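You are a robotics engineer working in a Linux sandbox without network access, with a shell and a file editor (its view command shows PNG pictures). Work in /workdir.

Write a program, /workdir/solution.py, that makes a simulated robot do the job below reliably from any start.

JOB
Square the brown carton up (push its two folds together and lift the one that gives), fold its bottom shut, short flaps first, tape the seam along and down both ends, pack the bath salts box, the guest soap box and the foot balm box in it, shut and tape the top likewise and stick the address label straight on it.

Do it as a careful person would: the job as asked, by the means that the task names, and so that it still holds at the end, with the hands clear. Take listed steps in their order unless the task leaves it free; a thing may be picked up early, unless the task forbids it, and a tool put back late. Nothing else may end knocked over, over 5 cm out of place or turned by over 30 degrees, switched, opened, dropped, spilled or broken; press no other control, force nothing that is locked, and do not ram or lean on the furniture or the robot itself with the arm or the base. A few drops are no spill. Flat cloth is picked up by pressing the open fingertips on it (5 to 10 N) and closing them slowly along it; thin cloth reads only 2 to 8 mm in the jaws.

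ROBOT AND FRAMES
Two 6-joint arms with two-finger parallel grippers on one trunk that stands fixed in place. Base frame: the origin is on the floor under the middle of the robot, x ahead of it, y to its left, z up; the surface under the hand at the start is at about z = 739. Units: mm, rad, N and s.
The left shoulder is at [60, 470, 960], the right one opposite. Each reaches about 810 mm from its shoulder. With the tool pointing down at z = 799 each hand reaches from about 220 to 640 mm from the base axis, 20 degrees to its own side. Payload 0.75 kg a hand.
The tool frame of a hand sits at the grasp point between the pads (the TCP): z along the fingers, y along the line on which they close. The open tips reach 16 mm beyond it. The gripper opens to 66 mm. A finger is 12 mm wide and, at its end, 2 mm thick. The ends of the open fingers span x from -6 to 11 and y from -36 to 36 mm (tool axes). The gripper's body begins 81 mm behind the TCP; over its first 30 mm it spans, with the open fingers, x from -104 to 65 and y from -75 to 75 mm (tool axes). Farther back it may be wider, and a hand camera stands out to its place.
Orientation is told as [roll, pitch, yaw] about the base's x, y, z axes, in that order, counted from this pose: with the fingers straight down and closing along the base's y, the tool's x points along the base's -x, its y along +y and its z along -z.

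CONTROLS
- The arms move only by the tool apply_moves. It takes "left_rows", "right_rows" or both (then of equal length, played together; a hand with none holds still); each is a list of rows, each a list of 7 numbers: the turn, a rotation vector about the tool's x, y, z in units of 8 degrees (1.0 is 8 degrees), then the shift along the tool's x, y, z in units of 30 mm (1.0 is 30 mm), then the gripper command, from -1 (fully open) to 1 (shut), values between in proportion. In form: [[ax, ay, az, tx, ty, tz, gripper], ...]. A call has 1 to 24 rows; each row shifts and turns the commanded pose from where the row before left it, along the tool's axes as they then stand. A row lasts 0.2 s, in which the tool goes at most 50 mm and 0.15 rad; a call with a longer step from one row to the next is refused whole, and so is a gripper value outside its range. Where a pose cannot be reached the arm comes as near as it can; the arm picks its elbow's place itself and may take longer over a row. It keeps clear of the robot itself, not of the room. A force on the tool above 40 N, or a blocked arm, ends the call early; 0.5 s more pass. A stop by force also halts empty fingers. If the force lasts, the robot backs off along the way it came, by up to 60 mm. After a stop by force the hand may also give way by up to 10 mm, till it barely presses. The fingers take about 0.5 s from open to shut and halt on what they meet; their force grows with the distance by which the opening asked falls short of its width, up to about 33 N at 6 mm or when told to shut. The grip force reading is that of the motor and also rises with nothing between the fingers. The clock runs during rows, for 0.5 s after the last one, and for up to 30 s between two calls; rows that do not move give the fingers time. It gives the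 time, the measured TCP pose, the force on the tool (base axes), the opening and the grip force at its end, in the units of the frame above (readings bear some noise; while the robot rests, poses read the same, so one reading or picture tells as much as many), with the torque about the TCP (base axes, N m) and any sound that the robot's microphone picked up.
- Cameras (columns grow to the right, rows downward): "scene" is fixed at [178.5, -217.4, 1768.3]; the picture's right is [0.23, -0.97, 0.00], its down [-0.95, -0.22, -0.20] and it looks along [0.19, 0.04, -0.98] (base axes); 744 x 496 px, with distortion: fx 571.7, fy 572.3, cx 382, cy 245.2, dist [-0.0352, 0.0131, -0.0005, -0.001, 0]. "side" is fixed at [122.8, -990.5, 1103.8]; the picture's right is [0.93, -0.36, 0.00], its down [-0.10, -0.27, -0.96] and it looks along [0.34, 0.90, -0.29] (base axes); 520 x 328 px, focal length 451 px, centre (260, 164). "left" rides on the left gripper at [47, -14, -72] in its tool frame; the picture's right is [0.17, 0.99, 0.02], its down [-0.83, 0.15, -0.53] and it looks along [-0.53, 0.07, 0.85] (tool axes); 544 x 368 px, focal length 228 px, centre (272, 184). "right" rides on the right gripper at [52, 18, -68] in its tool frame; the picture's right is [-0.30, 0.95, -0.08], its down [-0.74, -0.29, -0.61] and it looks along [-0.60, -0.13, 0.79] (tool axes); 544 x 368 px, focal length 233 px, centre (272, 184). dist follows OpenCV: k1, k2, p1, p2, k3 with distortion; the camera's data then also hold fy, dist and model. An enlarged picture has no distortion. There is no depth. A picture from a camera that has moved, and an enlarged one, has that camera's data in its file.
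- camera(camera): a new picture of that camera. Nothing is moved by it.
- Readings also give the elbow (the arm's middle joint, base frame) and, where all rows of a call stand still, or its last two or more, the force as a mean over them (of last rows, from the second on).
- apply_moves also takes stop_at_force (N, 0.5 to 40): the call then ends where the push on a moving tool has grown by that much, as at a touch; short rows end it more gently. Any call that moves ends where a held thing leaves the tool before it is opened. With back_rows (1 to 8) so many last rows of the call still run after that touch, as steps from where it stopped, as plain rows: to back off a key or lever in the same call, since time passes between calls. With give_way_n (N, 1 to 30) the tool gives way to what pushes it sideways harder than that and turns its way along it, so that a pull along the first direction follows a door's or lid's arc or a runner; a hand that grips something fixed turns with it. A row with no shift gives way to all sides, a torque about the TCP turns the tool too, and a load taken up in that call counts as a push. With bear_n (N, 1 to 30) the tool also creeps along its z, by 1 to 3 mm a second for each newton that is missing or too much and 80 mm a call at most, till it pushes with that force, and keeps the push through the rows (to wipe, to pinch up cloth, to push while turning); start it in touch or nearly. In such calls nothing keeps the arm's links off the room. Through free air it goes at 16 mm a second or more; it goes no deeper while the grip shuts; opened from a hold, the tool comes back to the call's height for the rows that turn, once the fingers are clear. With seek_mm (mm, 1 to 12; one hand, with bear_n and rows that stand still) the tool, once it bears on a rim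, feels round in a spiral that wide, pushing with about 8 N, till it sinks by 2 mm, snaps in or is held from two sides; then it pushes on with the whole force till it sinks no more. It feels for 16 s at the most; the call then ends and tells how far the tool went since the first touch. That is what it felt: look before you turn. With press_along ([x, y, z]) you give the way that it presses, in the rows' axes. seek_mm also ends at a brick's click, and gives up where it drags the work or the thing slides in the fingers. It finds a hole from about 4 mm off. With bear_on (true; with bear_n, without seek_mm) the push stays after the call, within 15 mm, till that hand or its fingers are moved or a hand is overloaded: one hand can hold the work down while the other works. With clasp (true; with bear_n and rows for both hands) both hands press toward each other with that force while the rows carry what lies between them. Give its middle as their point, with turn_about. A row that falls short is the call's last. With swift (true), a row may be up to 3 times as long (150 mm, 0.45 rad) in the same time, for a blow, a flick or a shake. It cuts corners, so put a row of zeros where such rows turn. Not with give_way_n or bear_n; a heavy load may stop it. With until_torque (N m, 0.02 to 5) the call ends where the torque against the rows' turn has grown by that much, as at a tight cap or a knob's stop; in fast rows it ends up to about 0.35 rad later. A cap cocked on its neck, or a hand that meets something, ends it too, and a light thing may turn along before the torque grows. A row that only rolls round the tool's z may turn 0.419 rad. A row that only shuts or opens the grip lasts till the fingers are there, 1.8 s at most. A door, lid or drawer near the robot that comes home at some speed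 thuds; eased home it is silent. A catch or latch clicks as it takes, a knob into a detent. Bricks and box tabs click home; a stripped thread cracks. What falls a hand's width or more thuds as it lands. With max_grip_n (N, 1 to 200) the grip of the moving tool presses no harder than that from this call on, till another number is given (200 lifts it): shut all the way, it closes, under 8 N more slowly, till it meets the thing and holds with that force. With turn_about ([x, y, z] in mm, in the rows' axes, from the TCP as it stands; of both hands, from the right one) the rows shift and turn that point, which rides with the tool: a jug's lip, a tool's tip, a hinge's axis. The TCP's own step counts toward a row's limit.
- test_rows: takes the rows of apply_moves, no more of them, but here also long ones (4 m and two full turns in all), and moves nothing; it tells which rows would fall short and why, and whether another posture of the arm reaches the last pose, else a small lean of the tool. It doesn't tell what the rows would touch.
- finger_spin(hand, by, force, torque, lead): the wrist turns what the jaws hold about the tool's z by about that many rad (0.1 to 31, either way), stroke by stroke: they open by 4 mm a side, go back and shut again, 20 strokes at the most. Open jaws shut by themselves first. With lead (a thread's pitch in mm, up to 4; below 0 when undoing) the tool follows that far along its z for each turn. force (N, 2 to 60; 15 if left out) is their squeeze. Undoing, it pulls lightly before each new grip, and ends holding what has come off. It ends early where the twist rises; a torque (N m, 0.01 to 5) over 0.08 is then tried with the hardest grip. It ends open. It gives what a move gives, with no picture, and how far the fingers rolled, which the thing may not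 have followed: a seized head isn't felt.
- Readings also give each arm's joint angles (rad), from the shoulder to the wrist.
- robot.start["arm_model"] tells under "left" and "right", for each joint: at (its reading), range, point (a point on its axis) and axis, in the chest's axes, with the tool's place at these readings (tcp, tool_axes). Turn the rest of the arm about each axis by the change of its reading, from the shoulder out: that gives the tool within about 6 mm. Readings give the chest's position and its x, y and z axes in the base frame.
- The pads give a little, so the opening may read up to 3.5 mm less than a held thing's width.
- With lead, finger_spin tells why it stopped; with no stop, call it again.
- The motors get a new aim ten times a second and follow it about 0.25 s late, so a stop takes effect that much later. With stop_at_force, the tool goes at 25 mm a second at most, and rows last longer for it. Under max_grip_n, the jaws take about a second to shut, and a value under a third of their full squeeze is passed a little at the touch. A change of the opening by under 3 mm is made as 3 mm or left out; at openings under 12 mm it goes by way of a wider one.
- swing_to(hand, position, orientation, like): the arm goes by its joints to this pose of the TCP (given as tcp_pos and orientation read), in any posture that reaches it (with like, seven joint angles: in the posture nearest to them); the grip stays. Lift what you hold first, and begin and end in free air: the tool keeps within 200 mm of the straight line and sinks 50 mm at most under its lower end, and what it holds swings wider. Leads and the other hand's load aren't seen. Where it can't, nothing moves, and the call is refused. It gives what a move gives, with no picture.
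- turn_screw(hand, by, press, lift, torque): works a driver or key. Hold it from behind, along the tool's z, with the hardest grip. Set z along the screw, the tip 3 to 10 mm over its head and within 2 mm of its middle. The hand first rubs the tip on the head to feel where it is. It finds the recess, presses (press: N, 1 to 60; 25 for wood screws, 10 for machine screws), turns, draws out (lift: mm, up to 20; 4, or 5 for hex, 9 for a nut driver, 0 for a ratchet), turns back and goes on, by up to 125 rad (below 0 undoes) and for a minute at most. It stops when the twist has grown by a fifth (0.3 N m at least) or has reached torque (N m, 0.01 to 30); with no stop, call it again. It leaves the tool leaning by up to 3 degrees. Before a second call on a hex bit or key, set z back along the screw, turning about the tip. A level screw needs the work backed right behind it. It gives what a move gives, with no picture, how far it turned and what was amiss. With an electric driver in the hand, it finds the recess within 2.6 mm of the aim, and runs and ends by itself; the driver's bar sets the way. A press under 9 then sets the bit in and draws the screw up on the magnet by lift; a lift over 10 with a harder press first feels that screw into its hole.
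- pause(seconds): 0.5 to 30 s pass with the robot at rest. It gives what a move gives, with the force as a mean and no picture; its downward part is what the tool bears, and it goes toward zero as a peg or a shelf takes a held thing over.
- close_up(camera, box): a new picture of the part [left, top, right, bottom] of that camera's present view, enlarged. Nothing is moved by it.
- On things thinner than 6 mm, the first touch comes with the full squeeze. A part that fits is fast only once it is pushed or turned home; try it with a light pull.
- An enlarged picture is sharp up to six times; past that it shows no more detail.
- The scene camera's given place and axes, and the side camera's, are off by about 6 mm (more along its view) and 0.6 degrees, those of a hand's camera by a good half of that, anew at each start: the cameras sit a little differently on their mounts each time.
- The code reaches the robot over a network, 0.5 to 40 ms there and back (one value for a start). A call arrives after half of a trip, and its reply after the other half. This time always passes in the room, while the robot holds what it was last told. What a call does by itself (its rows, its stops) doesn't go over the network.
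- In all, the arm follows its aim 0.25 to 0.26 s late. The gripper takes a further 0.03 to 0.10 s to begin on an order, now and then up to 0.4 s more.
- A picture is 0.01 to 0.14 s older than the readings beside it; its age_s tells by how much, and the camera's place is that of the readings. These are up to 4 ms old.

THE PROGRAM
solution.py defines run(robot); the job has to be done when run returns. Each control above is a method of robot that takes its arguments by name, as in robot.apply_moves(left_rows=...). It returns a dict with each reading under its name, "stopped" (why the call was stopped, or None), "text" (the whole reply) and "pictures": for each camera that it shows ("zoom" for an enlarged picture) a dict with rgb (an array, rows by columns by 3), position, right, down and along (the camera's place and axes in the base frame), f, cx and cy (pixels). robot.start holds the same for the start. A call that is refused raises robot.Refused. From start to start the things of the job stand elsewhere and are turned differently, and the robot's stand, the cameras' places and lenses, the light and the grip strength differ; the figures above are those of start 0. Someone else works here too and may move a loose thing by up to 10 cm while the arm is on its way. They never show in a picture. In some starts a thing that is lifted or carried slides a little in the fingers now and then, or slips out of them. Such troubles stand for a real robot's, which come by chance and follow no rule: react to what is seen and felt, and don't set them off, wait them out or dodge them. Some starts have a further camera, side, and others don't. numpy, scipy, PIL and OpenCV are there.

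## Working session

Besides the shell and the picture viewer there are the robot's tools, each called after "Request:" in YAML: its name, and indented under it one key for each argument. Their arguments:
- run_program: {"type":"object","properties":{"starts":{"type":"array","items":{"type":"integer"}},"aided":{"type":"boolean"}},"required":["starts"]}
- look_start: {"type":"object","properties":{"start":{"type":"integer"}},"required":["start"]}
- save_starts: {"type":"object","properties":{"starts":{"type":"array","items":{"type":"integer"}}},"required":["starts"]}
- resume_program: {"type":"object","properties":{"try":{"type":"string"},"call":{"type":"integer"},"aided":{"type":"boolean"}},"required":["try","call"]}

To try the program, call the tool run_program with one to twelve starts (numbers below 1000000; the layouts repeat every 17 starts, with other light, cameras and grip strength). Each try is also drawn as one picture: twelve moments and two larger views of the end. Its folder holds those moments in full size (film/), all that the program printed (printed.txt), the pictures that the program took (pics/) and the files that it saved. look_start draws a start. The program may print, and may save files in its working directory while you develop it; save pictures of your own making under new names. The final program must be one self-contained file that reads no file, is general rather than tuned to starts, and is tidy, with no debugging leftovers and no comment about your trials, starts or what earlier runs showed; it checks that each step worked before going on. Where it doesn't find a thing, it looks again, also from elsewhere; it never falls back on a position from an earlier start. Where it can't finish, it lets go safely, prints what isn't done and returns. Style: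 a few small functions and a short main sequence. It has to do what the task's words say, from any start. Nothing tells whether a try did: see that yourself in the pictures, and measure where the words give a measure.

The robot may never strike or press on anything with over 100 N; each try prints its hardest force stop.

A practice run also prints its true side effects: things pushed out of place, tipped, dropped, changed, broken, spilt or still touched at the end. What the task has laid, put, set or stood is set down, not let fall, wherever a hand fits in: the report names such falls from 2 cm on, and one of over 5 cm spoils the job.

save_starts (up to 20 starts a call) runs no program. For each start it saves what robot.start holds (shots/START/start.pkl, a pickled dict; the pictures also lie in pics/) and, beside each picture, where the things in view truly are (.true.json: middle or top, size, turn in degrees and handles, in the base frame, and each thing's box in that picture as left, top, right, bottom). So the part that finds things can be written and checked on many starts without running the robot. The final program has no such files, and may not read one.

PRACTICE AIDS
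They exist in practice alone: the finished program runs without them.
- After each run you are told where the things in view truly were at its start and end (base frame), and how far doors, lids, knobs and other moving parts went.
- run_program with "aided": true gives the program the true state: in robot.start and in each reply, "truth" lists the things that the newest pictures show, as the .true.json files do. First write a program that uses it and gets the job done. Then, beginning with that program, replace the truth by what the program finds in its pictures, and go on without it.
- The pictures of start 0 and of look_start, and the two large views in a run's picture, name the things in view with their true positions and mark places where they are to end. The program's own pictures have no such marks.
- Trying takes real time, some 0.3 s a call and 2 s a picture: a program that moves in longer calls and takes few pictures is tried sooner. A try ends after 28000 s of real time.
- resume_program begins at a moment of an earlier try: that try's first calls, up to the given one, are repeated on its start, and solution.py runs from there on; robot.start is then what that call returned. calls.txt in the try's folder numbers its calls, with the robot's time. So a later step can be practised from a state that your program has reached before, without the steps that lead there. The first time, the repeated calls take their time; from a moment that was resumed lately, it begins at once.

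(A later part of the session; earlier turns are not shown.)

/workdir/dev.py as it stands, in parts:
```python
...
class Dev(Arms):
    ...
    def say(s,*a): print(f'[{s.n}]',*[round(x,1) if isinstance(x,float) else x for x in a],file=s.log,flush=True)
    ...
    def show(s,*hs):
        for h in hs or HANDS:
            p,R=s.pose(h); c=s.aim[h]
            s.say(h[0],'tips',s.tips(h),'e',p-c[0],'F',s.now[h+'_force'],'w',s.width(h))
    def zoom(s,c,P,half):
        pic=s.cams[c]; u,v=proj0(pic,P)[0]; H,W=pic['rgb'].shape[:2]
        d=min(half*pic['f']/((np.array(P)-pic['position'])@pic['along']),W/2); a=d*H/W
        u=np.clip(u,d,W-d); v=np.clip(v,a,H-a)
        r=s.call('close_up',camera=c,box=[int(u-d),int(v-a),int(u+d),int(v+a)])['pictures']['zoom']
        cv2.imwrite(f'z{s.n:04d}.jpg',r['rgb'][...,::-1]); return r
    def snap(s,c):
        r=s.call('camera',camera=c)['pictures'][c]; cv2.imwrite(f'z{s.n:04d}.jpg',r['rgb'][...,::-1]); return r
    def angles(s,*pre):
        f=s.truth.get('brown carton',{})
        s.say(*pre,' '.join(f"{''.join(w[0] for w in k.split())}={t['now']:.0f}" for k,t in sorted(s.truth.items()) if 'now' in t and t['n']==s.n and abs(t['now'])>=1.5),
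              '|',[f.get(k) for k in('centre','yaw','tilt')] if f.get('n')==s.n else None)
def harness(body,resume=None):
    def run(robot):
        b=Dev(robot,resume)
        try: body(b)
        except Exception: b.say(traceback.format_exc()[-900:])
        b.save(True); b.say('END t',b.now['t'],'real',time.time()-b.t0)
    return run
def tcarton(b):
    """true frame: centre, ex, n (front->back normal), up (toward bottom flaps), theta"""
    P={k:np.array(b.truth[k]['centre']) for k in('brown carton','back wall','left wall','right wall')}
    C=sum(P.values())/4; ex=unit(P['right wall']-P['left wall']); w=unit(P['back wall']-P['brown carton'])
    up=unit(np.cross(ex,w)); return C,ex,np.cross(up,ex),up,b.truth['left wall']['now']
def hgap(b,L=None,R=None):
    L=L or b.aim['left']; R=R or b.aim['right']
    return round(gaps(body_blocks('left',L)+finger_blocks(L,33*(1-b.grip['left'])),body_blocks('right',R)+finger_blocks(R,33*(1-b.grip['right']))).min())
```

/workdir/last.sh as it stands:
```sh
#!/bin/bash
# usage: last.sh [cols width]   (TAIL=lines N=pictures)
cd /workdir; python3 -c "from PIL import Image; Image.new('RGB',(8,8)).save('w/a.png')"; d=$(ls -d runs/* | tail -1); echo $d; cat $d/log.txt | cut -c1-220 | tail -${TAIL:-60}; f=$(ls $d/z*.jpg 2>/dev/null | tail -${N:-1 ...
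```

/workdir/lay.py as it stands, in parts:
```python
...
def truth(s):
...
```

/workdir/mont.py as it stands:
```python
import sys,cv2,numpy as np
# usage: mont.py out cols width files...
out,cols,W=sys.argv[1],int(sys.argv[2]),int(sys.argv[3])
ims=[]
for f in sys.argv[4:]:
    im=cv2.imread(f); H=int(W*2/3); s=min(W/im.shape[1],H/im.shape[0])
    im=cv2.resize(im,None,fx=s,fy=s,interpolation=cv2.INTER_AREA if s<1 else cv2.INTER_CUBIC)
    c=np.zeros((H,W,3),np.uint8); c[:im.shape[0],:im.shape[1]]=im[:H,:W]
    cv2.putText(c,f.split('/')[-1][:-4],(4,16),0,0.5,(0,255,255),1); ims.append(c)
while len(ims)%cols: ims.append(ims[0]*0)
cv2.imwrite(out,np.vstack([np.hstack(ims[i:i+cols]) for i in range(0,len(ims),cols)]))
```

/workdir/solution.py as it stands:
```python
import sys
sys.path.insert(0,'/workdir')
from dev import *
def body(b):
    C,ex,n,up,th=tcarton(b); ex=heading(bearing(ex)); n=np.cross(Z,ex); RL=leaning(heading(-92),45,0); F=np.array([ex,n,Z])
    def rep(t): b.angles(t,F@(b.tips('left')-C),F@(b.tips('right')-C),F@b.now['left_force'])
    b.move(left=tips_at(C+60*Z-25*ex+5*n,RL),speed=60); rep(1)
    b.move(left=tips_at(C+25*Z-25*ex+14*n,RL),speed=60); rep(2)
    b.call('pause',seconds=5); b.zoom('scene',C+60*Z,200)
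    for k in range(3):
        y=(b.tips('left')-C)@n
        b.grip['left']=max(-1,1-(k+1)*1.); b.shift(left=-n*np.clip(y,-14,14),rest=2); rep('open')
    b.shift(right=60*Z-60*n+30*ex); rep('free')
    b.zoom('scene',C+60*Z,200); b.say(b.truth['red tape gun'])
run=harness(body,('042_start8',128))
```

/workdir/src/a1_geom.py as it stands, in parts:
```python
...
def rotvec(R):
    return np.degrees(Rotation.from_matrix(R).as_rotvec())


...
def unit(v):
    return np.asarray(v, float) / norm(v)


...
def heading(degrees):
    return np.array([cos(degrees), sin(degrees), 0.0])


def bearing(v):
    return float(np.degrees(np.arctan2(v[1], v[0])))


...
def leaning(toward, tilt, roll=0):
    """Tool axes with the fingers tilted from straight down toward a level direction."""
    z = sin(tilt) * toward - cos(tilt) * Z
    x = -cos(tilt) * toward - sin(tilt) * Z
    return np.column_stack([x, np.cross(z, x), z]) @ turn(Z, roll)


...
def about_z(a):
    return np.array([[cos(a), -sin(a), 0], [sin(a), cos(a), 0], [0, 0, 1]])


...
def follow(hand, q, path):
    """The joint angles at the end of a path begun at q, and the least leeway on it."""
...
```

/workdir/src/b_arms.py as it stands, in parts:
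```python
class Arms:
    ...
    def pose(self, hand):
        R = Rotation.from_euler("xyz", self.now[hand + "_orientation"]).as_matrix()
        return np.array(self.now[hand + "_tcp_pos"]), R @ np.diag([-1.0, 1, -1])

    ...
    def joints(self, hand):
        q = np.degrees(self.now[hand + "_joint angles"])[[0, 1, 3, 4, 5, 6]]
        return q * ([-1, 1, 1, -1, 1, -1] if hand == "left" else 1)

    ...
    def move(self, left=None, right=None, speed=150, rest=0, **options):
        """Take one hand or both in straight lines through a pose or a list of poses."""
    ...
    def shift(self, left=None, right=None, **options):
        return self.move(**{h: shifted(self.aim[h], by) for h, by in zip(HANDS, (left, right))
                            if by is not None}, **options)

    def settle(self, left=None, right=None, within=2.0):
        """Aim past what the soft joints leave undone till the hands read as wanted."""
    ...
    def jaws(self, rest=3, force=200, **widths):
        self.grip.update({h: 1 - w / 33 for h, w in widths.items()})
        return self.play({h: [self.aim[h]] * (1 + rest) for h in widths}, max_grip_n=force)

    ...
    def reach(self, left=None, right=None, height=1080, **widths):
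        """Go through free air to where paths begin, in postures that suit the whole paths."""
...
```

```bash
cd /workdir && ls runs | tail -50 | tr '\n' ' '; ls runs/043_start8 runs/043_start8/film; ls w | tr '\n' ' '; cat ex.py | head -120; cat lib0.py lay.py
```

```text
002_start2 003_start3 004_start2 005_start1 006_start1 007_start8 008_start1 009_start1 010_start5 011_start8 012_start8 013_start8 014_start1 015_start1 016_start1 017_start1 018_start16 019_start16 020_start16 021_start8 022_start8 023_start8 024_start8 025_start8 026_start8 027_start8 028_start8 029_start8 030_start8 031_start8 032_start8 033_start8 034_start8 035_start8 036_start8 037_start8 038_start8 039_start8 040_start8 041_start8 042_start8 043_start8 runs/043_start8:
calls.txt
film
film.png
hist.pkl
log.txt
pics
printed.txt
solution.py
z0132.jpg
z0137.jpg

runs/043_start8/film:
00_180s.png
01_180s.png
02_190s.png
03_190s.png
04_190s.png
05_190s.png
06_201s.png
07_201s.png
08_201s.png
09_201s.png
10_203s.png
11_203s.png
a.png dry lay.png sc0.png sc1.png sc2.png t.py """experiment framework"""
import numpy as np, cv2, json, os, pickle, time
from lib0 import *
np.set_printoptions(precision=1,suppress=True,linewidth=200)
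X,Y,Z=np.eye(3)
rad=np.radians; deg=np.degrees
SIDE={'left':-1,'right':1}
LIM=np.array([[-3.054,3.054],[-1.815,1.222],[0.035,3.107],[-3.054,3.054],[-1.833,2.199],[-3.054,3.054]])
def Rz(a): return rot([0,0,a])
def Ry(a): return rot([0,a,0])
def Rx(a): return rot([a,0,0])
def shoulder(h): return np.array([60,-470*SIDE[h],960.])
def joints(r,h):
    q=np.array(r[h+'_joint angles'])[[0,1,3,4,5,6]]; q[[0,3,5]]*=SIDE[h]; return q
def fk(h,q,full=False):
    A=Rz(q[0])@Ry(q[1]); e=shoulder(h)+A@[60,0,300]; B=A@Ry(q[2]); w=e+B@[0,0,300]
    C=B@Rz(q[3]); R=C@Ry(q[4])@Rz(q[5]); p=w+200*R[:,2]
    if full:
        ax=[Z,A[:,1],A[:,1],B[:,2],C[:,1],R[:,2]]; pt=[shoulder(h)]*2+[e,w,w,w]
        J=np.array([np.r_[np.cross(a,p-c),a] for a,c in zip(ax,pt)]).T
        return p,R,J,e,w
    return p,R
def ik(h,p,R,flip=False):
    d=p-200*R[:,2]-shoulder(h); q1=np.arctan2(d[1],d[0]); r=np.hypot(*d[:2]); D=np.linalg.norm(d); a=np.hypot(60,300); o=np.arctan2(60,300)
    c=(D*D-a*a-300**2)/(2*a*300)
    if abs(c)>1: return None
    b=np.arccos(c); q2=np.arctan2(r,d[2])-np.arctan2(300*np.sin(b),a+300*np.cos(b))-o; q3=b+o
    M=(Rz(q1)@Ry(q2+q3)).T@R; q5=np.arccos(np.clip(M[2,2],-1,1)); s=-1 if flip else 1
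    return np.array([q1,q2,q3,np.arctan2(s*M[1,2],s*M[0,2]),s*q5,np.arctan2(s*M[2,1],-s*M[2,0])])
def margin(q): return -9 if q is None else float(np.min(np.minimum(q-LIM[:,0],LIM[:,1]-q)))
def lerp(a,b,t): return a[0]+(b[0]-a[0])*t, a[1]@rot(logr(a[1].T@b[1])*t)
class Bot:
    def __init__(s,robot,resume=None):
        s.robot=robot; s.r=robot.start; s.n=0; s.hist={}; s.log=open('log.txt','w'); s.v={}
        s.cmd={h:pose(s.r,h) for h in SIDE} if not resume else None; s.g={h:-1 for h in SIDE}; s.truth={}; s.cams={}
        if resume:
            s.hist={k:v for k,v in pickle.load(open(f'/workdir/runs/{resume[0]}/hist.pkl','rb')).items() if k<=resume[1]}
            s.n=resume[1]; s.cmd,s.g,s.r,s.v,s.truth,s.cams=pickle.loads(s.hist[s.n])
        else:
            s.cams={c:{**p,'rgb':p['rgb'][:,:,:0]} for c,p in s.r['pictures'].items()}
            s.note(s.r)
    def say(s,*a): print(f'[{s.n}]',*a,file=s.log,flush=True)
    def note(s,r):
        for t in r.get('truth',[]): s.truth[t['name'].replace('brown carton ','')]={**t,'n':s.n}
        if 'left_tcp_pos' in r: s.r={k:v for k,v in r.items() if k not in('pictures','truth')}
        s.save()
    def save(s):
        s.hist[s.n]=pickle.dumps((s.cmd,s.g,s.r,s.v,s.truth,s.cams)); pickle.dump(s.hist,open('hist.pkl','wb'))
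    def call(s,name,**kw):
        s.n+=1
        try: r=getattr(s.robot,name)(**kw)
        except s.robot.Refused as e:
            s.say('REFUSED',name,e); raise
        s.note(r); return r
    def pose(s,h): return pose(s.r,h)
    def move(s,left=None,right=None,gl=None,gr=None,step=40,astep=0.12,wait=0,quiet=False,**opt):
        paths={h:([p] if isinstance(p,tuple) else list(p)) for h,p in(('left',left),('right',right)) if p is not None}
        for h,g in(('left',gl),('right',gr)):
            if g is not None: s.g[h]=g; paths.setdefault(h,[s.cmd[h]])
        m=max(map(len,paths.values())); way={h:[s.cmd[h]] for h in paths}
        for h in paths: paths[h]=[(np.array(p,float),R) for p,R in paths[h]]; paths[h]+=[paths[h][-1]]*(m-len(paths[h]))
        for i in range(m):
            n=int(max(max(1,np.ceil(np.linalg.norm(paths[h][i][0]-way[h][-1][0])/step),np.ceil(np.linalg.norm(logr(way[h][-1][1].T@paths[h][i][1]))/astep)) for h in paths))
            for h in paths:
                a=way[h][-1]; way[h]+=[lerp(a,paths[h][i],(k+1)/n) for k in range(n)]
        for h in way:
            way[h]+=[way[h][-1]]*wait
            mg=min(max(margin(ik(h,*w)),margin(ik(h,*w,True))) for w in way[h])
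            if mg<0.02: s.say('WARN reach',h,round(mg,2))
        N=len(way[h])-1
        for i in range(0,N,24):
            kw={h+'_rows':[[float(x) for x in(*(logr(a[1].T@b[1])/rad(8)),*(a[1].T@(b[0]-a[0])/30),s.g[h])] for a,b in zip(w[i:i+24],w[i+1:i+25])] for h,w in way.items()}
            for h in way: s.cmd[h]=way[h][min(i+24,N)]
            r=s.call('apply_moves',**kw,**opt)
            extra=[l for l in r['text'].split('\n') if not l.startswith(('left_','right_','chest','t:','right joints allow','left joints allow'))]
            extra=[l for l in extra if not l.startswith('stops so far')]
            if r['stopped'] or extra: s.say('STOP',extra)
            if r['stopped']:
                if 'now the measured' in r['stopped']: s.cmd={h:s.pose(h) for h in SIDE}; s.save()
                break
        if not quiet:
            for h in way: s.show(h)
        return r
    def show(s,h):
        p,R=s.pose(h); c=s.cmd[h]
        s.say(h[0],'p',p,'e',p-c[0],deg(logr(R@c[1].T)),'F',s.r[h+'_force'],'M',s.r[h+'_moment'],'w',s.r[h+'_grip_width'],s.r[h+'_finger_force'])
    def cam(s,c): return s.call('camera',camera=c)['pictures'][c]
    def zoom(s,c,P,half):
        pic=s.cams[c]; u,v=project(pic,P)[0]; H,W=pic['rgb'].shape[:2]
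        d=min(half*pic['f']/((np.array(P)-pic['position'])@pic['along']),W/2); a=d*H/W
        u=np.clip(u,d,W-d); v=np.clip(v,a,H-a)
        return s.call('close_up',camera=c,box=[int(u-d),int(v-a),int(u+d),int(v+a)])['pictures']['zoom']
    def angles(s):
        s.say(' '.join(f"{''.join(w[0] for w in k.split())}={t['now']:.0f}" for k,t in sorted(s.truth.items()) if 'now' in t and t['n']==s.n and abs(t['now'])>=0.5 and k not in('back wall',)),
              '| front',[s.truth['brown carton'].get(k) for k in('centre','yaw','tilt')] if s.truth.get('brown carton',{}).get('n')==s.n else None)
    def settle(s,left=None,right=None,tol=1.5,n=4,show=True):
        T={h:t for h,t in(('left',left),('right',right)) if t is not None}
        for k in range(n):
            new={}
            for h,(p,R) in T.items():
                q,Q=s.pose(h)
                if np.linalg.norm(p-q)>tol: new[h]=(s.cmd[h][0]+(p-q),R@Q.T@s.cmd[h][1])
            if not new: break
            s.move(**new,quiet=True)
        if show:
            for h,(p,R) in T.items(): s.say(h[0],'settled',k,s.pose(h)[0]-p)
def tilted(d,t):
    z=np.sin(t)*d-np.cos(t)*Z; x=-(np.cos(t)*d+np.sin(t)*Z); return np.column_stack([x,np.cross(z,x),z])
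def az(a): return np.array([np.cos(rad(a)),np.sin(rad(a)),0.])
def gunpose(P,u,a,beta,rol=(192,-37,0)):
    xg=-Z*np.cos(rad(a))-u*np.sin(rad(a)); yg=-u*np.cos(rad(a))+Z*np.sin(rad(a)); G=np.column_stack([xg,yg,np.cross(xg,yg)])
    return np.array(P,float)-G@rol,G@tilted(X,rad(beta))
def gun(b):
    t=b.truth.get('red tape gun',{}); b.say('gun',t.get('n'),t.get('centre'),t.get('yaw'),t.get('tilt'),t.get('handles'))
def tip(P,R): return np.array(P,float)-16*R[:,2],R
def tippos(b,h): p,R=b.pose(h); return p+16*R[:,2]
def flat_frame(b):
    t=b.truth['brown carton'] if 'brown carton' in b.truth else None
    i=b.truth['inside']; ex=az(i['yaw']); ey=np.cross(Z,ex)
    o=np.array(t['centre']) if t else np.array(i['top'])+45*ey-77*Z
import numpy as np, cv2, json, os
from scipy.spatial.transform import Rotation as Rot
R0=np.diag([-1.,1.,-1.])
def rot(v): return Rot.from_rotvec(np.asarray(v,float)).as_matrix()
def logr(R): return Rot.from_matrix(R).as_rotvec()
def rpy2R(o): return Rot.from_euler('xyz',o).as_matrix()@R0
def R2rpy(R): return Rot.from_matrix(R@R0).as_euler('xyz')
def unit(v): v=np.asarray(v,float); return v/np.linalg.norm(v)
def frame(z,y):
    z=unit(z); y=np.asarray(y,float); y=unit(y-z*(y@z)); return np.column_stack([np.cross(y,z),y,z])
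def pose(r,h): return np.array(r[h+'_tcp_pos']),rpy2R(r[h+'_orientation'])
def project(pic,P):
    d=np.atleast_2d(P)-pic['position']
    x=d@pic['right']/(d@pic['along']); y=d@pic['down']/(d@pic['along'])
    if 'dist' in pic:
        k1,k2,p1,p2,k3=pic['dist']; r2=x*x+y*y; g=1+k1*r2+k2*r2*r2+k3*r2**3
        x,y=x*g+2*p1*x*y+p2*(r2+2*x*x), y*g+p1*(r2+2*y*y)+2*p2*x*y
    return np.column_stack([pic['cx']+pic['f']*x,pic['cy']+pic.get('fy',pic['f'])*y])
def zoom(robot,pic,cam,P,half):
    u,v=project(pic,P)[0]; H,W=pic['rgb'].shape[:2]
    s=half*pic['f']/((np.array(P)-pic['position'])@pic['along']); a=s*H/W
    u=np.clip(u,s,W-s); v=np.clip(v,a,H-a)
    return robot.close_up(camera=cam,box=[int(u-s),int(v-a),int(u+s),int(v+a)])['pictures']['zoom']
def rows_between(p0,Ra,p1,Rb,g,n=None,step=40,astep=0.12):
    w=logr(Ra.T@Rb); n=n or int(max(1,np.ceil(np.linalg.norm(p1-p0)/step),np.ceil(np.linalg.norm(w)/astep)))
    rows=[]; R=Ra
    for i in range(n):
        rows.append([*(w/n/np.radians(8)),*(R.T@(p1-p0)/n/30),g]); R=R@rot(w/n)
    return [[float(x) for x in r] for r in rows]
import numpy as np, cv2, pickle, json, glob
from lib0 import *
def truth(s):
    T={}
    for f in glob.glob(f'shots/{s}/pics/*.true.json'):
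        t=json.load(open(f)); t=t if isinstance(t,list) else t['things']
        for x in t: T[x['name']]=x
    if 'brown carton' not in T:
        i=T['brown carton inside']; a=np.radians(i['yaw']); c=np.array(i['top'])+45*np.array([-np.sin(a),np.cos(a),0])-[0,0,77]
        T['brown carton']=dict(centre=list(c),size=[220,101,4],yaw=i['yaw'],foot_top_z=[c[2]-2,c[2]+2])
    return T
if __name__=='__main__':
  ims=[]
  for s in range(17):
    st=pickle.load(open(f'shots/{s}/start.pkl','rb')); pic=st['pictures']['scene']; T=truth(s); z=T['brown carton']['foot_top_z'][0]
    S=3.2; xs=np.arange(900,80,-S); ys=np.arange(560,-760,-S)
    G=np.stack([*np.meshgrid(xs,ys,indexing='ij'),np.full((len(xs),len(ys)),z)],-1)
    uv=project(pic,G.reshape(-1,3)).reshape(len(xs),len(ys),2).astype(np.float32)
    im=cv2.remap(pic['rgb'],uv[...,0],uv[...,1],cv2.INTER_LINEAR)
    px=lambda p:(int((560-p[1])/S),int((900-p[0])/S))
    for n,t in T.items():
        if 'size' in t and 'centre' in t:
            a=np.radians(t['yaw']); ex=np.array([np.cos(a),np.sin(a)]); ey=np.array([-ex[1],ex[0]]); c=np.array(t['centre'][:2]); L,W=t['size'][:2]
            if n=='brown carton': c=c+75*ex; L,W=370,254
            cv2.polylines(im,[np.array([px(c+i*L/2*ex+j*W/2*ey) for i,j in((1,1),(1,-1),(-1,-1),(-1,1))])],True,(255,255,0),1)
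    for y in(470,-470): cv2.circle(im,px((60,y)),int(590/S),(255,0,255),1)
    cv2.drawMarker(im,px((400,0)),(255,0,0),0,8)
    cv2.putText(im,str(s),(4,16),0,0.6,(255,255,255),2); ims.append(im)
  ims+= [ims[0]*0]*3
  cv2.imwrite('w/lay.png',np.vstack([np.hstack(ims[i*4:i*4+4]) for i in range(5)])[...,::-1])
```

View /workdir/start0/pics/000_scene.png

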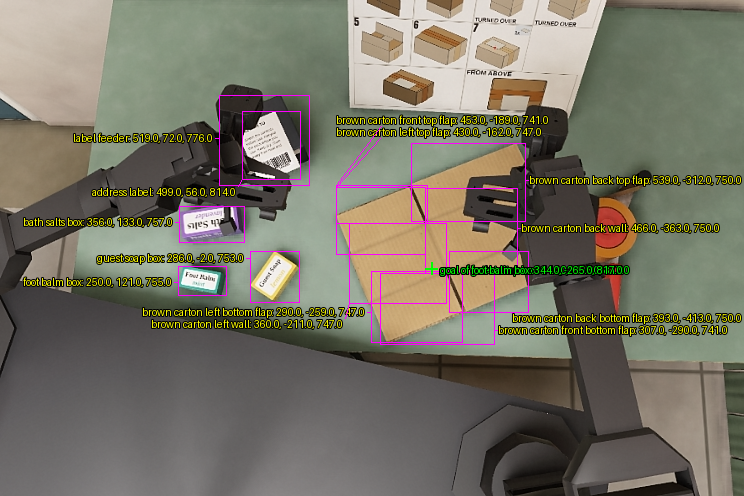

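```bash
cd /workdir && ls runs/014_start1 runs/015_start1/pics runs/016_start1/pics runs/017_start1/pics runs/003_start3/pics runs/002_start2/pics | tr '\n' ' '; for r in 015 016 017; do echo "== $r"; cat runs/${r}_start1/solution.py; cat runs/${r}_start1/log.txt | cut -c1-200; done; cat runs/043_start8/log.txt | cut -c1-400
```

```text
runs/014_start1: calls.txt film.png hist.pkl log.txt out.pkl printed.txt solution.py  runs/015_start1/pics: 000_left.json 000_left.png 000_right.json 000_right.png 000_scene.json 000_scene.png 000_side.json 000_side.png 012_zoom.json 012_zoom.png 014_zoom.json 014_zoom.png 018_zoom.json 018_zoom.png 019_zoom.json 019_zoom.png  runs/016_start1/pics: 020_zoom.json 020_zoom.png 029_left.json 029_left.png 033_left.json 033_left.png 036_left.json 036_left.png 037_zoom.json 037_zoom.png  runs/017_start1/pics: 034_zoom.json 034_zoom.png 035_zoom.json 035_zoom.png 037_zoom.json 037_zoom.png 040_zoom.json 040_zoom.png 042_zoom.json 042_zoom.png 045_zoom.json 045_zoom.png == 015
import sys
sys.path.insert(0,'/workdir')
from ex import *
def run(robot):
    b=Bot(robot)
    g=np.array([477,-505,761.]); G=Rz(rad(19))
    hd=G@X; H=g+G@[-48,-18,-3]
    R=tilted(hd,0)
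    b.move(None,(H+Z*120,R),quiet=True)
    b.move(None,(H+Z*40,R),quiet=True); b.settle(None,(H+Z*40,R))
    b.move(None,(b.cmd['right'][0]-Z*42,R),step=10); b.settle(None,(H,R))
    b.move(gr=1,wait=4); b.zoom('scene',g,230); gun(b)
    b.move(None,(H+Z*200,R),step=15,wait=3); b.zoom('side',g+Z*160,260); gun(b)
    rol=np.array([-187,-37,0.])
    b.move(None,gunpose([480,-300,800],az(150),0,rol),step=15,astep=0.08,wait=3)
    b.zoom('side',[480,-300,900],260); gun(b)
    b.zoom('side',[480,-300,810],90)
[6] r settled 3 [-2.1  1.3 -2.1]
[7] r p [ 438.3 -535.8  758.6] e [-1.   5.6 -0.2] [ 0.6 -0.   0.2] F [-1.9, 0.4, 1.5] M [-0.01, 0.14, 0.07] w 66.0 0.0
[8] r settled 1 [0.5 0.8 0.2]
[9] r p [ 437.6 -538.1  757.4] e [-0.9  5.2 -0.8] [ 0.8  0.  -0.3] F [-3.3, 0.7, 2.0] M [0.1, -0.06, -0.01] w 22.0 33.0
[10] gun 10 [477.0, -506.0, 761.0] 19.0 0 [[395.0, -553.0, 761.0]]
[11] r p [ 431.6 -536.6  942.9] e [ -5.9   1.  -15.1] [ 1.   2.3 -0.2] F [1.2, 0.2, -8.6] M [-0.25, 0.06, 0.01] w 21.7 33.1
[12] gun 12 [469.0, -503.0, 920.0] 22.0 29 [[400.0, -550.0, 966.0]]
[14] r p [ 511.3 -317.   974.4] e [ -0.7   1.5 -12.6] [0.2 1.9 0.6] F [5.3, 0.0, -7.1] M [-0.18, 0.15, 0.05] w 21.7 33.1
[15] gun 15 [536.0, -303.0, 927.0] 59.0 117 [[499.0, -332.0, 1009.0]]
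== 016
import sys
sys.path.insert(0,'/workdir')
from ex import *
def run(robot):
    b=Bot(robot,('015_start1',16))
    u=az(165); P=np.array([510,-270,746+12.]); be=27
    RL=tilted(az(-60),rad(40)); L=np.array([400,-90,742.])-RL[:,2]*16
    b.move((L+Z*60,RL),gunpose(P+Z*40,u,10,be),step=25,quiet=True); b.settle(None,gunpose(P+Z*30,u,10,be))
    off=b.cmd['right'][0]-gunpose(P+Z*30,u,10,be)[0]
    b.move((L-Z*15,RL)); gun(b)
    b.move(None,gunpose(P+off-Z*14,u,10,be),step=8,wait=3); gun(b); b.say(b.r['text'][-200:])
    b.cam('left')
    for s in(30,70,120):
        b.move(None,gunpose(P+off-Z*14+u*s,u,10,be),step=8); gun(b)
    b.cam('left')
    b.move(None,gunpose(P+off+Z*30+u*150,u,10,be),step=8); gun(b)
    b.cam('left'); b.zoom('scene',P+u*60,200)
[20] r settled 3 [-0.2  0.3  0.7]
[21] l p [400.6 -89.1 759. ] e [ 5.7 -8.  19.7] [-1.7 -0.5  0.8] F [-5.3, 8.8, 15.2] M [0.06, 0.23, -0.09] w 66.0 0.1
[21] gun 21 [539.0, -277.0, 936.0] -11.0 90 [[502.0, -269.0, 1023.0]]
[22] r p [ 515.9 -269.2  960.9] e [-1.2 -0.5  1.2] [ 0.4  0.8 -0.3] F [0.7, -0.3, -1.7] M [0.06, 0.18, 0.2] w 21.7 33.2
[22] gun 22 [541.0, -275.0, 912.0] -10.0 91 [[506.0, -268.0, 1000.0]]
[22] [212.0, -456.9, 1225.0]
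right joints allow a turn about the tool's z of: [2.094, -3.84]
chest position: [-0.1, 0.1, 960.0]
chest axes: [[1.0, 0.0, 0.0002], [0.0, 1.0, -0.0001], [-0.0002, 0.0001, 1.0]]
[24] r p [ 490.  -262.   954.2] e [ 1.9 -1.1 -5.5] [ 0.5  1.1 -0.3] F [6.2, -0.5, -2.8] M [-0.01, 0.09, 0.15] w 21.7 33.3
[24] gun 24 [515.0, -267.0, 906.0] -9.0 91 [[480.0, -261.0, 994.0]]
[25] r p [ 449.3 -251.8  953.9] e [-0.2 -1.2 -5.8] [ 0.4  1.4 -0.3] F [6.2, 0.1, -4.6] M [0.01, 0.11, 0.16] w 21.7 32.7
[25] gun 25 [474.0, -257.0, 905.0] -10.0 91 [[440.0, -251.0, 994.0]]
[26] r p [ 400.8 -238.7  953.5] e [-0.4 -1.1 -6.2] [ 0.2  1.9 -0.3] F [6.9, 0.8, -7.0] M [0.1, 0.16, 0.19] w 21.7 33.1
[26] gun 26 [425.0, -244.0, 905.0] -11.0 90 [[391.0, -237.0, 994.0]]
[28] r p [ 372.6 -230.2  997.8] e [ 0.4 -0.3 -5.9] [ 0.2  1.3 -0.4] F [6.0, 1.7, -5.6] M [0.18, 0.16, 0.07] w 21.7 32.8
[28] gun 28 [397.0, -236.0, 950.0] -10.0 90 [[363.0, -229.0, 1038.0]]
== 017
import sys
sys.path.insert(0,'/workdir')
from ex import *
def run(robot):
    b=Bot(robot,('016_start1',21))
    u=az(165); P=np.array([510,-270,746+12.]); be=27
    off=b.cmd['right'][0]-gunpose(P+Z*30,u,10,be)[0]
    def go(s,z,a): b.move(None,gunpose(P+off+Z*z+u*s,u,a,be),step=8,astep=0.05); gun(b)
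    go(0,-36,10)
    for s in(30,70,120): go(s,-36,10)
    b.zoom('scene',P+u*60,200); b.zoom('side',P+u*60,150)
    go(150,10,10)
    b.zoom('side',P+u*90,150)
    go(150,10,-20)
    b.zoom('side',P+u*90,150)
    go(160,20,-45)
    b.zoom('side',P+u*90,150)
    go(160,90,-25)
    b.zoom('side',P+u*90,150)
[22] r p [ 518.8 -265.   953.1] e [ 1.7  3.7 15.4] [ 1.7 -0.7 -0.4] F [-3.6, 0.7, 13.1] M [-0.27, 0.11, -0.12] w 21.7 33.2
[22] gun 22 [544.0, -271.0, 906.0] -12.0 90 [[508.0, -263.0, 993.0]]
[23] r p [ 495.9 -262.3  952.3] e [ 7.8 -1.4 14.6] [ 1.1 -2.7  0.2] F [5.2, -0.4, 8.9] M [0.0, -0.38, 0.16] w 21.7 32.7
[23] gun 23 [523.0, -269.0, 906.0] -14.0 90 [[483.0, -259.0, 992.0]]
[24] r p [ 456.  -252.3  952. ] e [ 6.5 -1.7 14.3] [ 1.2 -2.7  0. ] F [5.6, -0.4, 9.1] M [0.04, -0.36, 0.15] w 21.7 32.9
[24] gun 24 [483.0, -258.0, 907.0] -13.0 90 [[443.0, -249.0, 992.0]]
[25] r p [ 409.5 -238.1  951.4] e [ 8.3 -0.5 13.7] [ 1.  -2.5  0.1] F [4.6, -0.4, 8.8] M [-0.04, -0.32, 0.15] w 21.7 33.3
[25] gun 25 [437.0, -245.0, 907.0] -13.0 90 [[397.0, -235.0, 992.0]]
[28] r p [ 372.3 -231.6  978.2] e [ 0.1 -1.7 -5.5] [ 0.2  1.4 -0.2] F [5.7, 1.8, -6.9] M [0.19, 0.2, 0.06] w 21.7 33.4
[28] gun 28 [396.0, -239.0, 931.0] -22.0 88 [[362.0, -228.0, 1019.0]]
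[30] r p [ 460.4 -254.3  953.9] e [-5.8  0.8 -2.1] [-0.2  0.3  0.2] F [-4.8, 0.2, -3.4] M [0.01, -0.08, -0.14] w 21.7 33.2
[30] gun 30 [458.0, -257.0, 898.0] 173.0 89 [[470.0, -257.0, 993.0]]
[32] r p [ 511.6 -267.9  904.5] e [-4.3  0.5 -3.3] [-0.  -0.4  0.3] F [-7.1, 1.1, -2.2] M [-0.04, -0.2, -0.18] w 21.7 32.7
[32] gun 32 [487.0, -265.0, 853.0] 169.0 90 [[536.0, -275.0, 934.0]]
[34] r p [ 472.4 -259.8 1015.7] e [  2.1  -3.6 -10.9] [0.1 1.5 0.3] F [7.9, -0.3, -5.3] M [0.15, -0.01, 0.06] w 21.7 32.8
[34] gun 34 [465.0, -261.0, 960.0] 172.0 89 [[486.0, -264.0, 1052.0]]
[129] 1 [-24.6   7.4  63.2] [  2.1 -14.8  62.2] [-10.6   0.4   3.8] bbf=85 btf=-2 bw=88 fbf=90 ftf=6 lbf=93 lw=92 rbf=94 rw=92 | [[379.0, -176.0, 865.0], -48.0, 90]
[130] 2 [-15.6  11.7  56.9] [  2.1 -14.8  62.2] [ 3.4 -0.8 16.1] bbf=90 btf=-2 bw=88 fbf=90 ftf=6 lbf=93 lw=92 rbf=94 rw=92 | [[379.0, -176.0, 865.0], -48.0, 90]
[133] open [-14.6  11.3  56.2] [  2.2 -14.8  62. ] [ 2.5  1.9 15.2] bbf=90 btf=-2 bw=88 fbf=90 ftf=6 lbf=93 lw=92 rbf=94 rw=92 | [[379.0, -176.0, 865.0], -48.0, 90]
[134] open [-11.8  24.3  56.2] [  2.1 -15.1  62. ] [-3.8  5.9 18. ] bbf=90 btf=-2 bw=88 fbf=90 ftf=6 lbf=93 lw=92 rbf=94 rw=92 | [[379.0, -176.0, 865.0], -48.0, 90]
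[135] open [-11.5  24.5  55.9] [  2.4 -15.2  61.9] [-15.9   8.9  18.2] bbf=90 btf=-2 bw=88 fbf=90 ftf=6 lbf=93 lw=92 rbf=94 rw=92 | [[379.0, -176.0, 865.0], -48.0, 90]
[136] free [-13.3  -5.2  54.7] [ 56.1 -87.8  88.7] [-3.8  3.5 15.1] bbf=90 btf=-5 bw=88 fbf=90 ftf=19 lbf=93 lw=92 rbf=93 rw=92 | [[363.0, -198.0, 862.0], -47.0, 89]
[137] {'name': 'red tape gun', 'centre': [737.0, -369.0, 768.0], 'size': [307.0, 125.0, 58.0], 'yaw': -11.0, 'tilt': 0, 'foot_top_z': [739.0, 797.0], 'handles': [[642.0, -368.0, 768.0]], 'n': 26}
[137] END t 203.3 real 20.9ls: cannot access 'runs/003_start3/pics': No such file or directory
ls: cannot access 'runs/002_start2/pics': No such file or directory
```

```bash
cd /workdir && python3 mont.py w/a.png 3 500 runs/015_start1/pics/012_zoom.png runs/015_start1/pics/019_zoom.png runs/017_start1/pics/035_zoom.png runs/017_start1/pics/037_zoom.png runs/017_start1/pics/042_zoom.png runs/017_start1/pics/045_zoom.png; cat runs/017_start1/printed.txt | head -30; grep -l -i tape shots/0/pics/*.true.json; python3 - <<'E'
import json
t=json.load(open('/workdir/shots/1/pics/000_scene.true.json'))
t=t if isinstance(t,list) else t['things']
for x in t: print(x)
E
```

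```text
{'name': 'brown carton', 'centre': [407.0, -114.0, 734.0], 'size': [220.0, 101.0, 4.0], 'yaw': -80.0, 'tilt': 0, 'foot_top_z': [732.0, 736.0]}
{'name': 'bath salts box', 'centre': [464.0, 259.0, 751.0], 'size': [103.0, 49.0, 37.0], 'yaw': -79.0, 'tilt': 0, 'foot_top_z': [732.0, 770.0], 'box': [448, 370, 510, 435]}
{'name': 'brown carton inside', 'top': [363.0, -122.0, 811.0], 'size': [208.0, 138.0], 'yaw': -80.0}
{'name': 'guest soap box', 'centre': [323.0, 57.0, 746.0], 'size': [75.0, 49.0, 28.0], 'yaw': 39.0, 'tilt': 0, 'foot_top_z': [732.0, 760.0], 'box': [465, 244, 504, 292]}
{'name': 'foot balm box', 'centre': [342.0, 286.0, 749.0], 'size': [70.0, 37.0, 34.0], 'yaw': -147.0, 'tilt': 0, 'foot_top_z': [732.0, 766.0], 'box': [524, 358, 563, 404]}
{'name': 'address label', 'centre': [554.0, 130.0, 807.0], 'size': [76.0, 114.0, 0.0], 'yaw': -88.0, 'tilt': 0, 'foot_top_z': [807.0, 808.0], 'box': [362, 327, 441, 400]}
{'name': 'brown carton left bottom flap', 'centre': [318.0, -94.0, 740.0], 'handles': [[292.0, -123.0, 741.0]], 'moves': 'turns', 'axis': [0.17, -0.98, 0.03], 'pivot': [355.0, -87.0, 740.0], 'now': 0.0, 'shut_open': [90.0, 0.0], 'box': [406, 163, 483, 241]}
{'name': 'brown carton front bottom flap', 'centre': [320.0, -129.0, 734.0], 'handles': [[284.0, -99.0, 734.0]], 'moves': 'turns', 'axis': [-0.17, 0.99, 0.0], 'pivot': [357.0, -123.0, 734.0], 'now': 0.0, 'shut_open': [90.0, 0.0], 'box': [406, 160, 484, 237]}
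{'name': 'brown carton left wall', 'centre': [401.0, -79.0, 740.0], 'moves': 'turns', 'axis': [-0.99, -0.17, 0.0], 'pivot': [414.0, -153.0, 741.0], 'now': 2.0, 'shut_open': [90.0, 0.0], 'box': [369, 185, 455, 273]}
{'name': 'brown carton back bottom flap', 'centre': [345.0, -277.0, 743.0], 'handles': [[322.0, -317.0, 743.0]], 'moves': 'turns', 'axis': [0.17, -0.99, 0.0], 'pivot': [383.0, -270.0, 743.0], 'now': 0.0, 'shut_open': [90.0, 0.0], 'box': [337, 84, 435, 182]}
{'name': 'brown carton back wall', 'centre': [433.0, -262.0, 743.0], 'moves': 'turns', 'axis': [-0.99, -0.17, 0.0], 'pivot': [452.0, -370.0, 741.0], 'now': 178.0, 'shut_open': [90.0, 0.0], 'box': [297, 104, 407, 216]}
{'name': 'brown carton left top flap', 'centre': [485.0, -65.0, 740.0], 'handles': [[514.0, -60.0, 740.0]], 'moves': 'turns', 'axis': [-0.17, 0.98, -0.03], 'pivot': [447.0, -71.0, 740.0], 'now': 0.0, 'shut_open': [90.0, 0.0], 'box': [339, 215, 417, 297]}
{'name': 'brown carton right bottom flap', 'centre': [355.0, -311.0, 737.0], 'handles': [[322.0, -292.0, 736.0]], 'moves': 'turns', 'axis': [-0.17, 0.98, -0.03], 'pivot': [393.0, -304.0, 737.0], 'now': -0.0, 'shut_open': [90.0, 0.0]}
{'name': 'brown carton front top flap', 'centre': [495.0, -99.0, 734.0], 'handles': [[524.0, -94.0, 734.0]], 'moves': 'turns', 'axis': [0.17, -0.99, 0.0], 'pivot': [457.0, -105.0, 734.0], 'now': 0.0, 'shut_open': [90.0, 0.0], 'box': [316, 215, 413, 298]}
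{'name': 'brown carton right wall', 'centre': [439.0, -297.0, 737.0], 'moves': 'turns', 'axis': [-0.99, -0.17, 0.0], 'pivot': [426.0, -222.0, 736.0], 'now': 2.0, 'shut_open': [90.0, 0.0]}
{'name': 'brown carton back top flap', 'centre': [520.0, -247.0, 743.0], 'handles': [[550.0, -242.0, 743.0]], 'moves': 'turns', 'axis': [-0.17, 0.99, 0.0], 'pivot': [483.0, -253.0, 743.0], 'now': 0.0, 'shut_open': [90.0, 0.0], 'box': [268, 135, 366, 238]}
```

View /workdir/w/a.png

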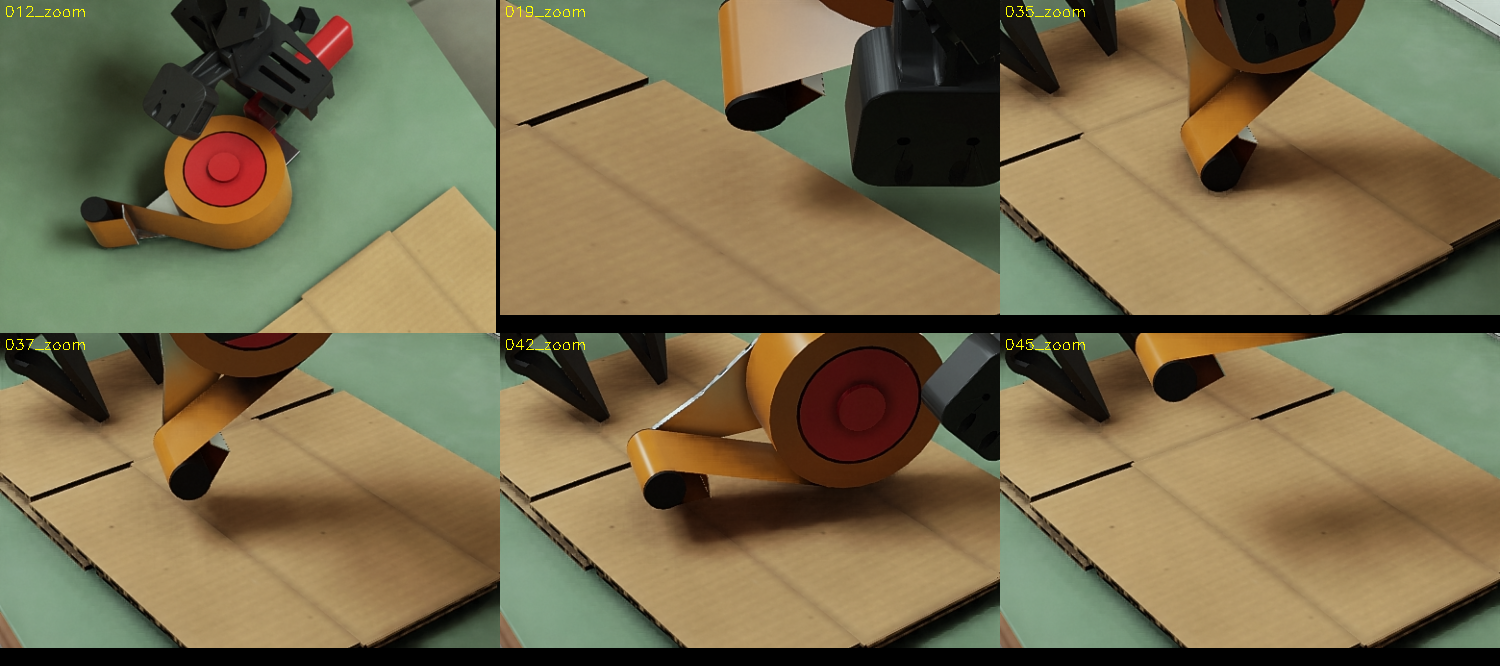

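```bash
cd /workdir && cat >> dev.py <<'E'
def gunframe(u,a):
    xg=-Z*cos(a)-u*sin(a); yg=-u*cos(a)+Z*sin(a); return np.column_stack([xg,yg,np.cross(xg,yg)])
def tgun(b):
    """true gun pose from centre, handle and the tool's closing axis"""
    t=b.truth['red tape gun']; c=np.array(t['centre']); h=np.array(t['handles'][0]); y=b.pose('right')[1][:,1]
    G=Rotation.align_vectors([unit(h-c),y],[unit([-93.4,-17.5,0]),Y],weights=[100,1])[0].as_matrix()
    return c,G,t['n']
E
cat > solution.py <<'E'
import sys
sys.path.insert(0,'/workdir')
from dev import *
def body(b):
    C,ex,n,up,th=tcarton(b); ex=heading(bearing(ex)); n=np.cross(Z,ex)
    t=b.truth['red tape gun']; g=np.array(t['centre']); G=about_z(t['yaw']); H=g+G@[-46,-18,-3]
    R=leaning(G@X,22)
    b.reach(right=[(H+Z*70-G@X*20,R),(H,R)],right_width=66)
    b.move(right=(H+Z*40,R)); b.settle(right=(H+Z*40,R)); b.snap('right')
    b.shift(right=-Z*40,speed=60); b.settle(right=(H,R)); b.jaws(right=0); b.show('right')
    b.zoom('scene',g,200)
    b.move(right=(H+Z*200-G@X*70,R),speed=80,rest=2); b.show('right'); b.zoom('scene',g+Z*160-G@X*70,200); b.snap('right')
    c,G,k=tgun(b); p,R=b.pose('right'); b.say(b.truth['red tape gun'],'roller in tool',R.T@(c+G@[139,-55,0]-p),rotvec(G.T@R@leaning(X,0).T))
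run=harness(body,('043_start8',136))
E
python3 dry.py
```

```text
dry ok
```

Request:
resume_program:
  try: "043_start8"
  call: 136
  aided: true

```text
start 8: the program ran to its end; ended at 215 s after 10 calls; force stops 0; side effects: gift carton back bottom is still touched; gift carton front bottom is still touched; gift gun is still touched; picture: runs/044_start8/film.png
truly, at the start (base frame, mm): brown carton middle [495.0, -66.0, 741.0], turned -76.0 degrees; bath salts box middle [458.0, 141.0, 758.0], turned -160.0 degrees; brown carton inside top [451.0, -77.0, 818.0], turned -76.0 degrees; guest soap box middle [328.0, 153.0, 754.0], turned -63.0 degrees; foot balm box middle [361.0, 325.0, 756.0], turned 5.0 degrees; address label middle [503.0, 329.0, 814.0], turned -91.0 degrees; brown carton front bottom flap middle [408.0, -88.0, 741.0], turned to 0.0 degrees (shut 90.0, open 0.0); brown carton left bottom flap middle [404.0, -53.0, 747.0], turned to 0.0 degrees (shut 90.0, open 0.0); brown carton back bottom flap middle [445.0, -233.0, 750.0], turned to 0.0 degrees (shut 90.0, open 0.0); brown carton left wall middle [486.0, -32.0, 747.0], turned to 2.0 degrees (shut 90.0, open 0.0); label feeder middle [529.0, 328.0, 777.0], turned -91.0 degrees; brown carton back wall middle [531.0, -212.0, 750.0], turned to 178.0 degrees (shut 90.0, open 0.0); brown carton right bottom flap middle [457.0, -266.0, 744.0], turned to -0.0 degrees (shut 90.0, open 0.0); brown carton right wall middle [540.0, -246.0, 744.0], turned to 2.0 degrees (shut 90.0, open 0.0); brown carton left top flap middle [569.0, -11.0, 747.0], turned to 0.0 degrees (shut 90.0, open 0.0); brown carton front top flap middle [581.0, -45.0, 741.0], turned to 0.0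 degrees (shut 90.0, open 0.0)
truly, at the end (base frame, mm): brown carton middle [363.0, -198.0, 862.0], turned -47.0 degrees; bath salts box middle [458.0, 141.0, 758.0], turned -160.0 degrees; brown carton inside top [418.0, -146.0, 908.0], turned -47.0 degrees; guest soap box middle [328.0, 153.0, 754.0], turned -63.0 degrees; foot balm box middle [361.0, 325.0, 756.0], turned 5.0 degrees; address label middle [503.0, 329.0, 814.0], turned -91.0 degrees; brown carton back bottom flap middle [442.0, -115.0, 915.0], turned to 90.4 degrees (shut 90.0, open 0.0); brown carton left bottom flap middle [366.0, -89.0, 908.0], turned to 93.3 degrees (shut 90.0, open 0.0); brown carton front bottom flap middle [390.0, -173.0, 913.0], turned to 90.4 degrees (shut 90.0, open 0.0); red tape gun middle [665.0, -360.0, 925.0], turned -7.0 degrees; brown carton back wall middle [470.0, -88.0, 865.0], turned to 87.6 degrees (shut 90.0, open 0.0); brown carton right bottom flap middle [465.0, -198.0, 909.0], turned to 92.3 degrees (shut 90.0, open 0.0); brown carton left wall middle [340.0, -62.0, 863.0], turned to 92.4 degrees (shut 90.0, open 0.0); brown carton right wall middle [494.0, -224.0, 863.0], turned to 92.4 degrees (shut 90.0, open 0.0); brown carton back top flap middle [474.0, -84.0, 777.0], turned to -5.3 degrees (shut 90.0, open 0.0); brown carton left top flap middle [341.0, -60.0, 779.0], turned to 0.0 degrees (shut 90.0, open 0.0)
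truly, parts that move: brown carton front bottom flap turns from 90 (shut) to 0 (open) degrees: 0 at the start, 0 to 90.5 on the way, 90.4 at the end; brown carton left bottom flap turns from 90 (shut) to 0 (open) degrees: 0 at the start, 0 to 93.3 on the way, 93.3 at the end; brown carton back bottom flap turns from 90 (shut) to 0 (open) degrees: 0 at the start, 0 to 90.4 on the way, 90.4 at the end; brown carton left wall turns from 90 (shut) to 0 (open) degrees: 2 at the start, 2 to 92.4 on the way, 92.4 at the end; brown carton back wall turns from 90 (shut) to 0 (open) degrees: 178 at the start, 87.6 to 178 on the way, 87.6 at the end; brown carton right bottom flap turns from 90 (shut) to 0 (open) degrees: -0 at the start, -0 to 94 on the way, 92.3 at the end; brown carton right wall turns from 90 (shut) to 0 (open) degrees: 2 at the start, 2 to 92.4 on the way, 92.4 at the end; brown carton left top flap turns from 90 (shut) to 0 (open) degrees: 0 at the start, 0 to 0 on the way, 0 at the end
```

```bash
cd /workdir && ./last.sh 2 600
```

```text
runs/044_start8
[142] r tips [ 696.3 -380.2  750. ] e [-3.2 -0.2 -6.4] F [-9.2, -1.2, 2.6] w 21.9
[144] r tips [ 621.3 -369.2  921.9] e [ -3.6  -3.6 -28. ] F [9.3, 2.4, -5.6] w 21.9
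[146] {'name': 'red tape gun', 'centre': [665.0, -360.0, 925.0], 'size': [307.0, 125.0, 58.0], 'yaw': -7.0, 'tilt': 19, 'foot_top_z': [845.0, 1004.0], 'handles': [[576.0, -366.0, 956.0]], 'n': 146} roller in tool [-150.3
[146] END t 215.0 real 20.6
```

View /workdir/w/a.png

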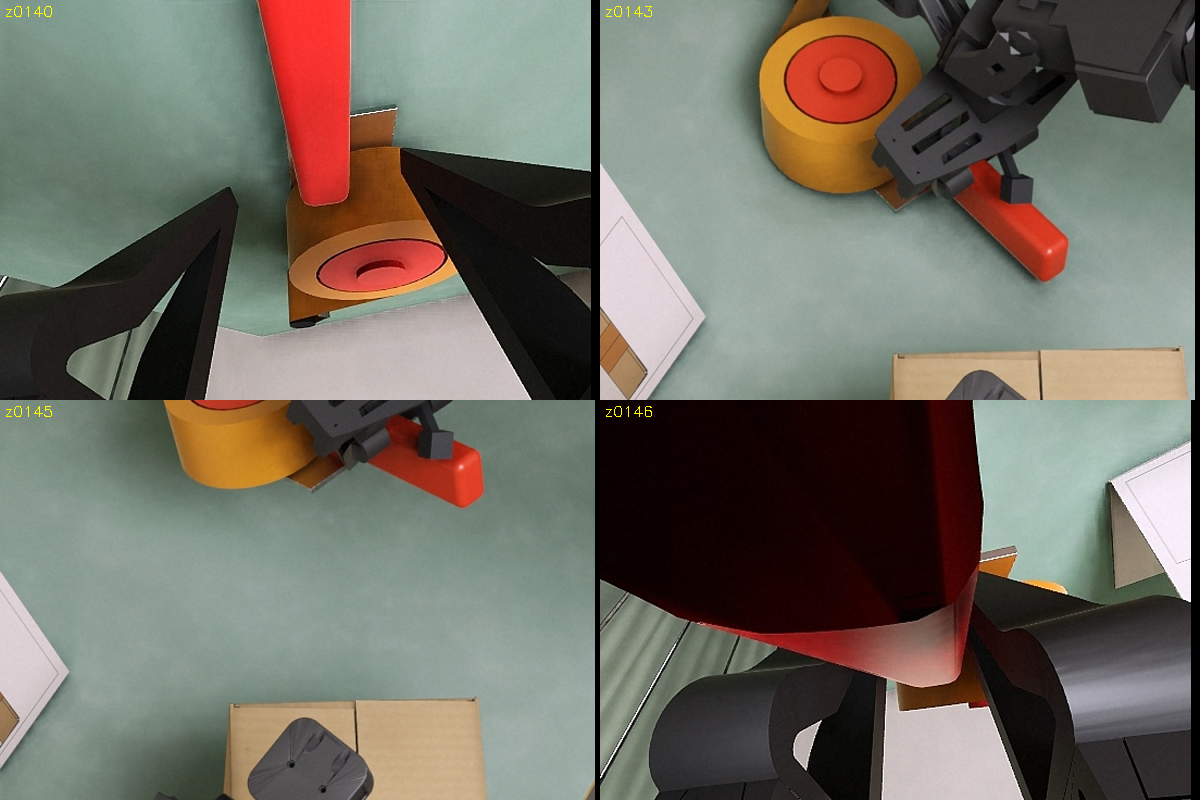

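```bash
cd /workdir && tail -2 runs/044_start8/log.txt | cut -c200-; cat > solution.py <<'E'
import sys
sys.path.insert(0,'/workdir')
from dev import *
def body(b):
    C,ex,n,up,th=tcarton(b); ex=heading(bearing(ex)); n=np.cross(Z,ex); u=-ex; F=np.array([ex,n,Z])
    c,G,k=tgun(b); p,R=b.pose('right'); rol=R.T@(c+G@[139,-55,0]-p); RG=G.T@R
    def gp(x,z,a,y=0):
        R=gunframe(u,a)@RG; return C+F.T@[x,y,z]-R@rol,R
    def rep(t,pic=True):
        if pic: b.zoom('scene',b.pose('right')[0]-Z*110,260)
        c,G,k=tgun(b); p,R=b.pose('right')
        b.angles(t,'read',F@(p+R@rol-C),'true',k,F@(c+G@[139,-55,0]-C),(F@G[:,2]*57).round(),'F',F@b.now['right_force'])
    b.move(right=[(p+Z*100-X*60,R),gp(170,90,0),gp(150,5,-3)],speed=120); b.settle(right=gp(150,5,-3)); rep('start')
    b.zoom('side',C+ex*110+Z*50,200); b.snap('left')
    b.say(hgap(b),b.joints('right'),follow('right',b.joints('right'),[gp(125,60,0),gp(0,65,25),gp(-120,65,50),gp(-125,0,60)]))
run=harness(body,('044_start8',146))
E
ALL=1 python3 dry.py
```

```text
oller in tool [-150.3  -28.3  116.3] [ -1.3 -39.1  -3.6]

[149] start read [150.   0.   5.] true 146 [341.  170.4  10.8] [ -6. -19. -53.] F [ 4.7  8.4 -5.6]  | None
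[151] 166 [  9.6   9.5  93.4  46.1  43.3 124.3] (array([ 91. ,  33.5,  79. , -73.7,  74.8, 226.2]), -51.169233999226435)
[151] END t 215.0 real 0.0
```

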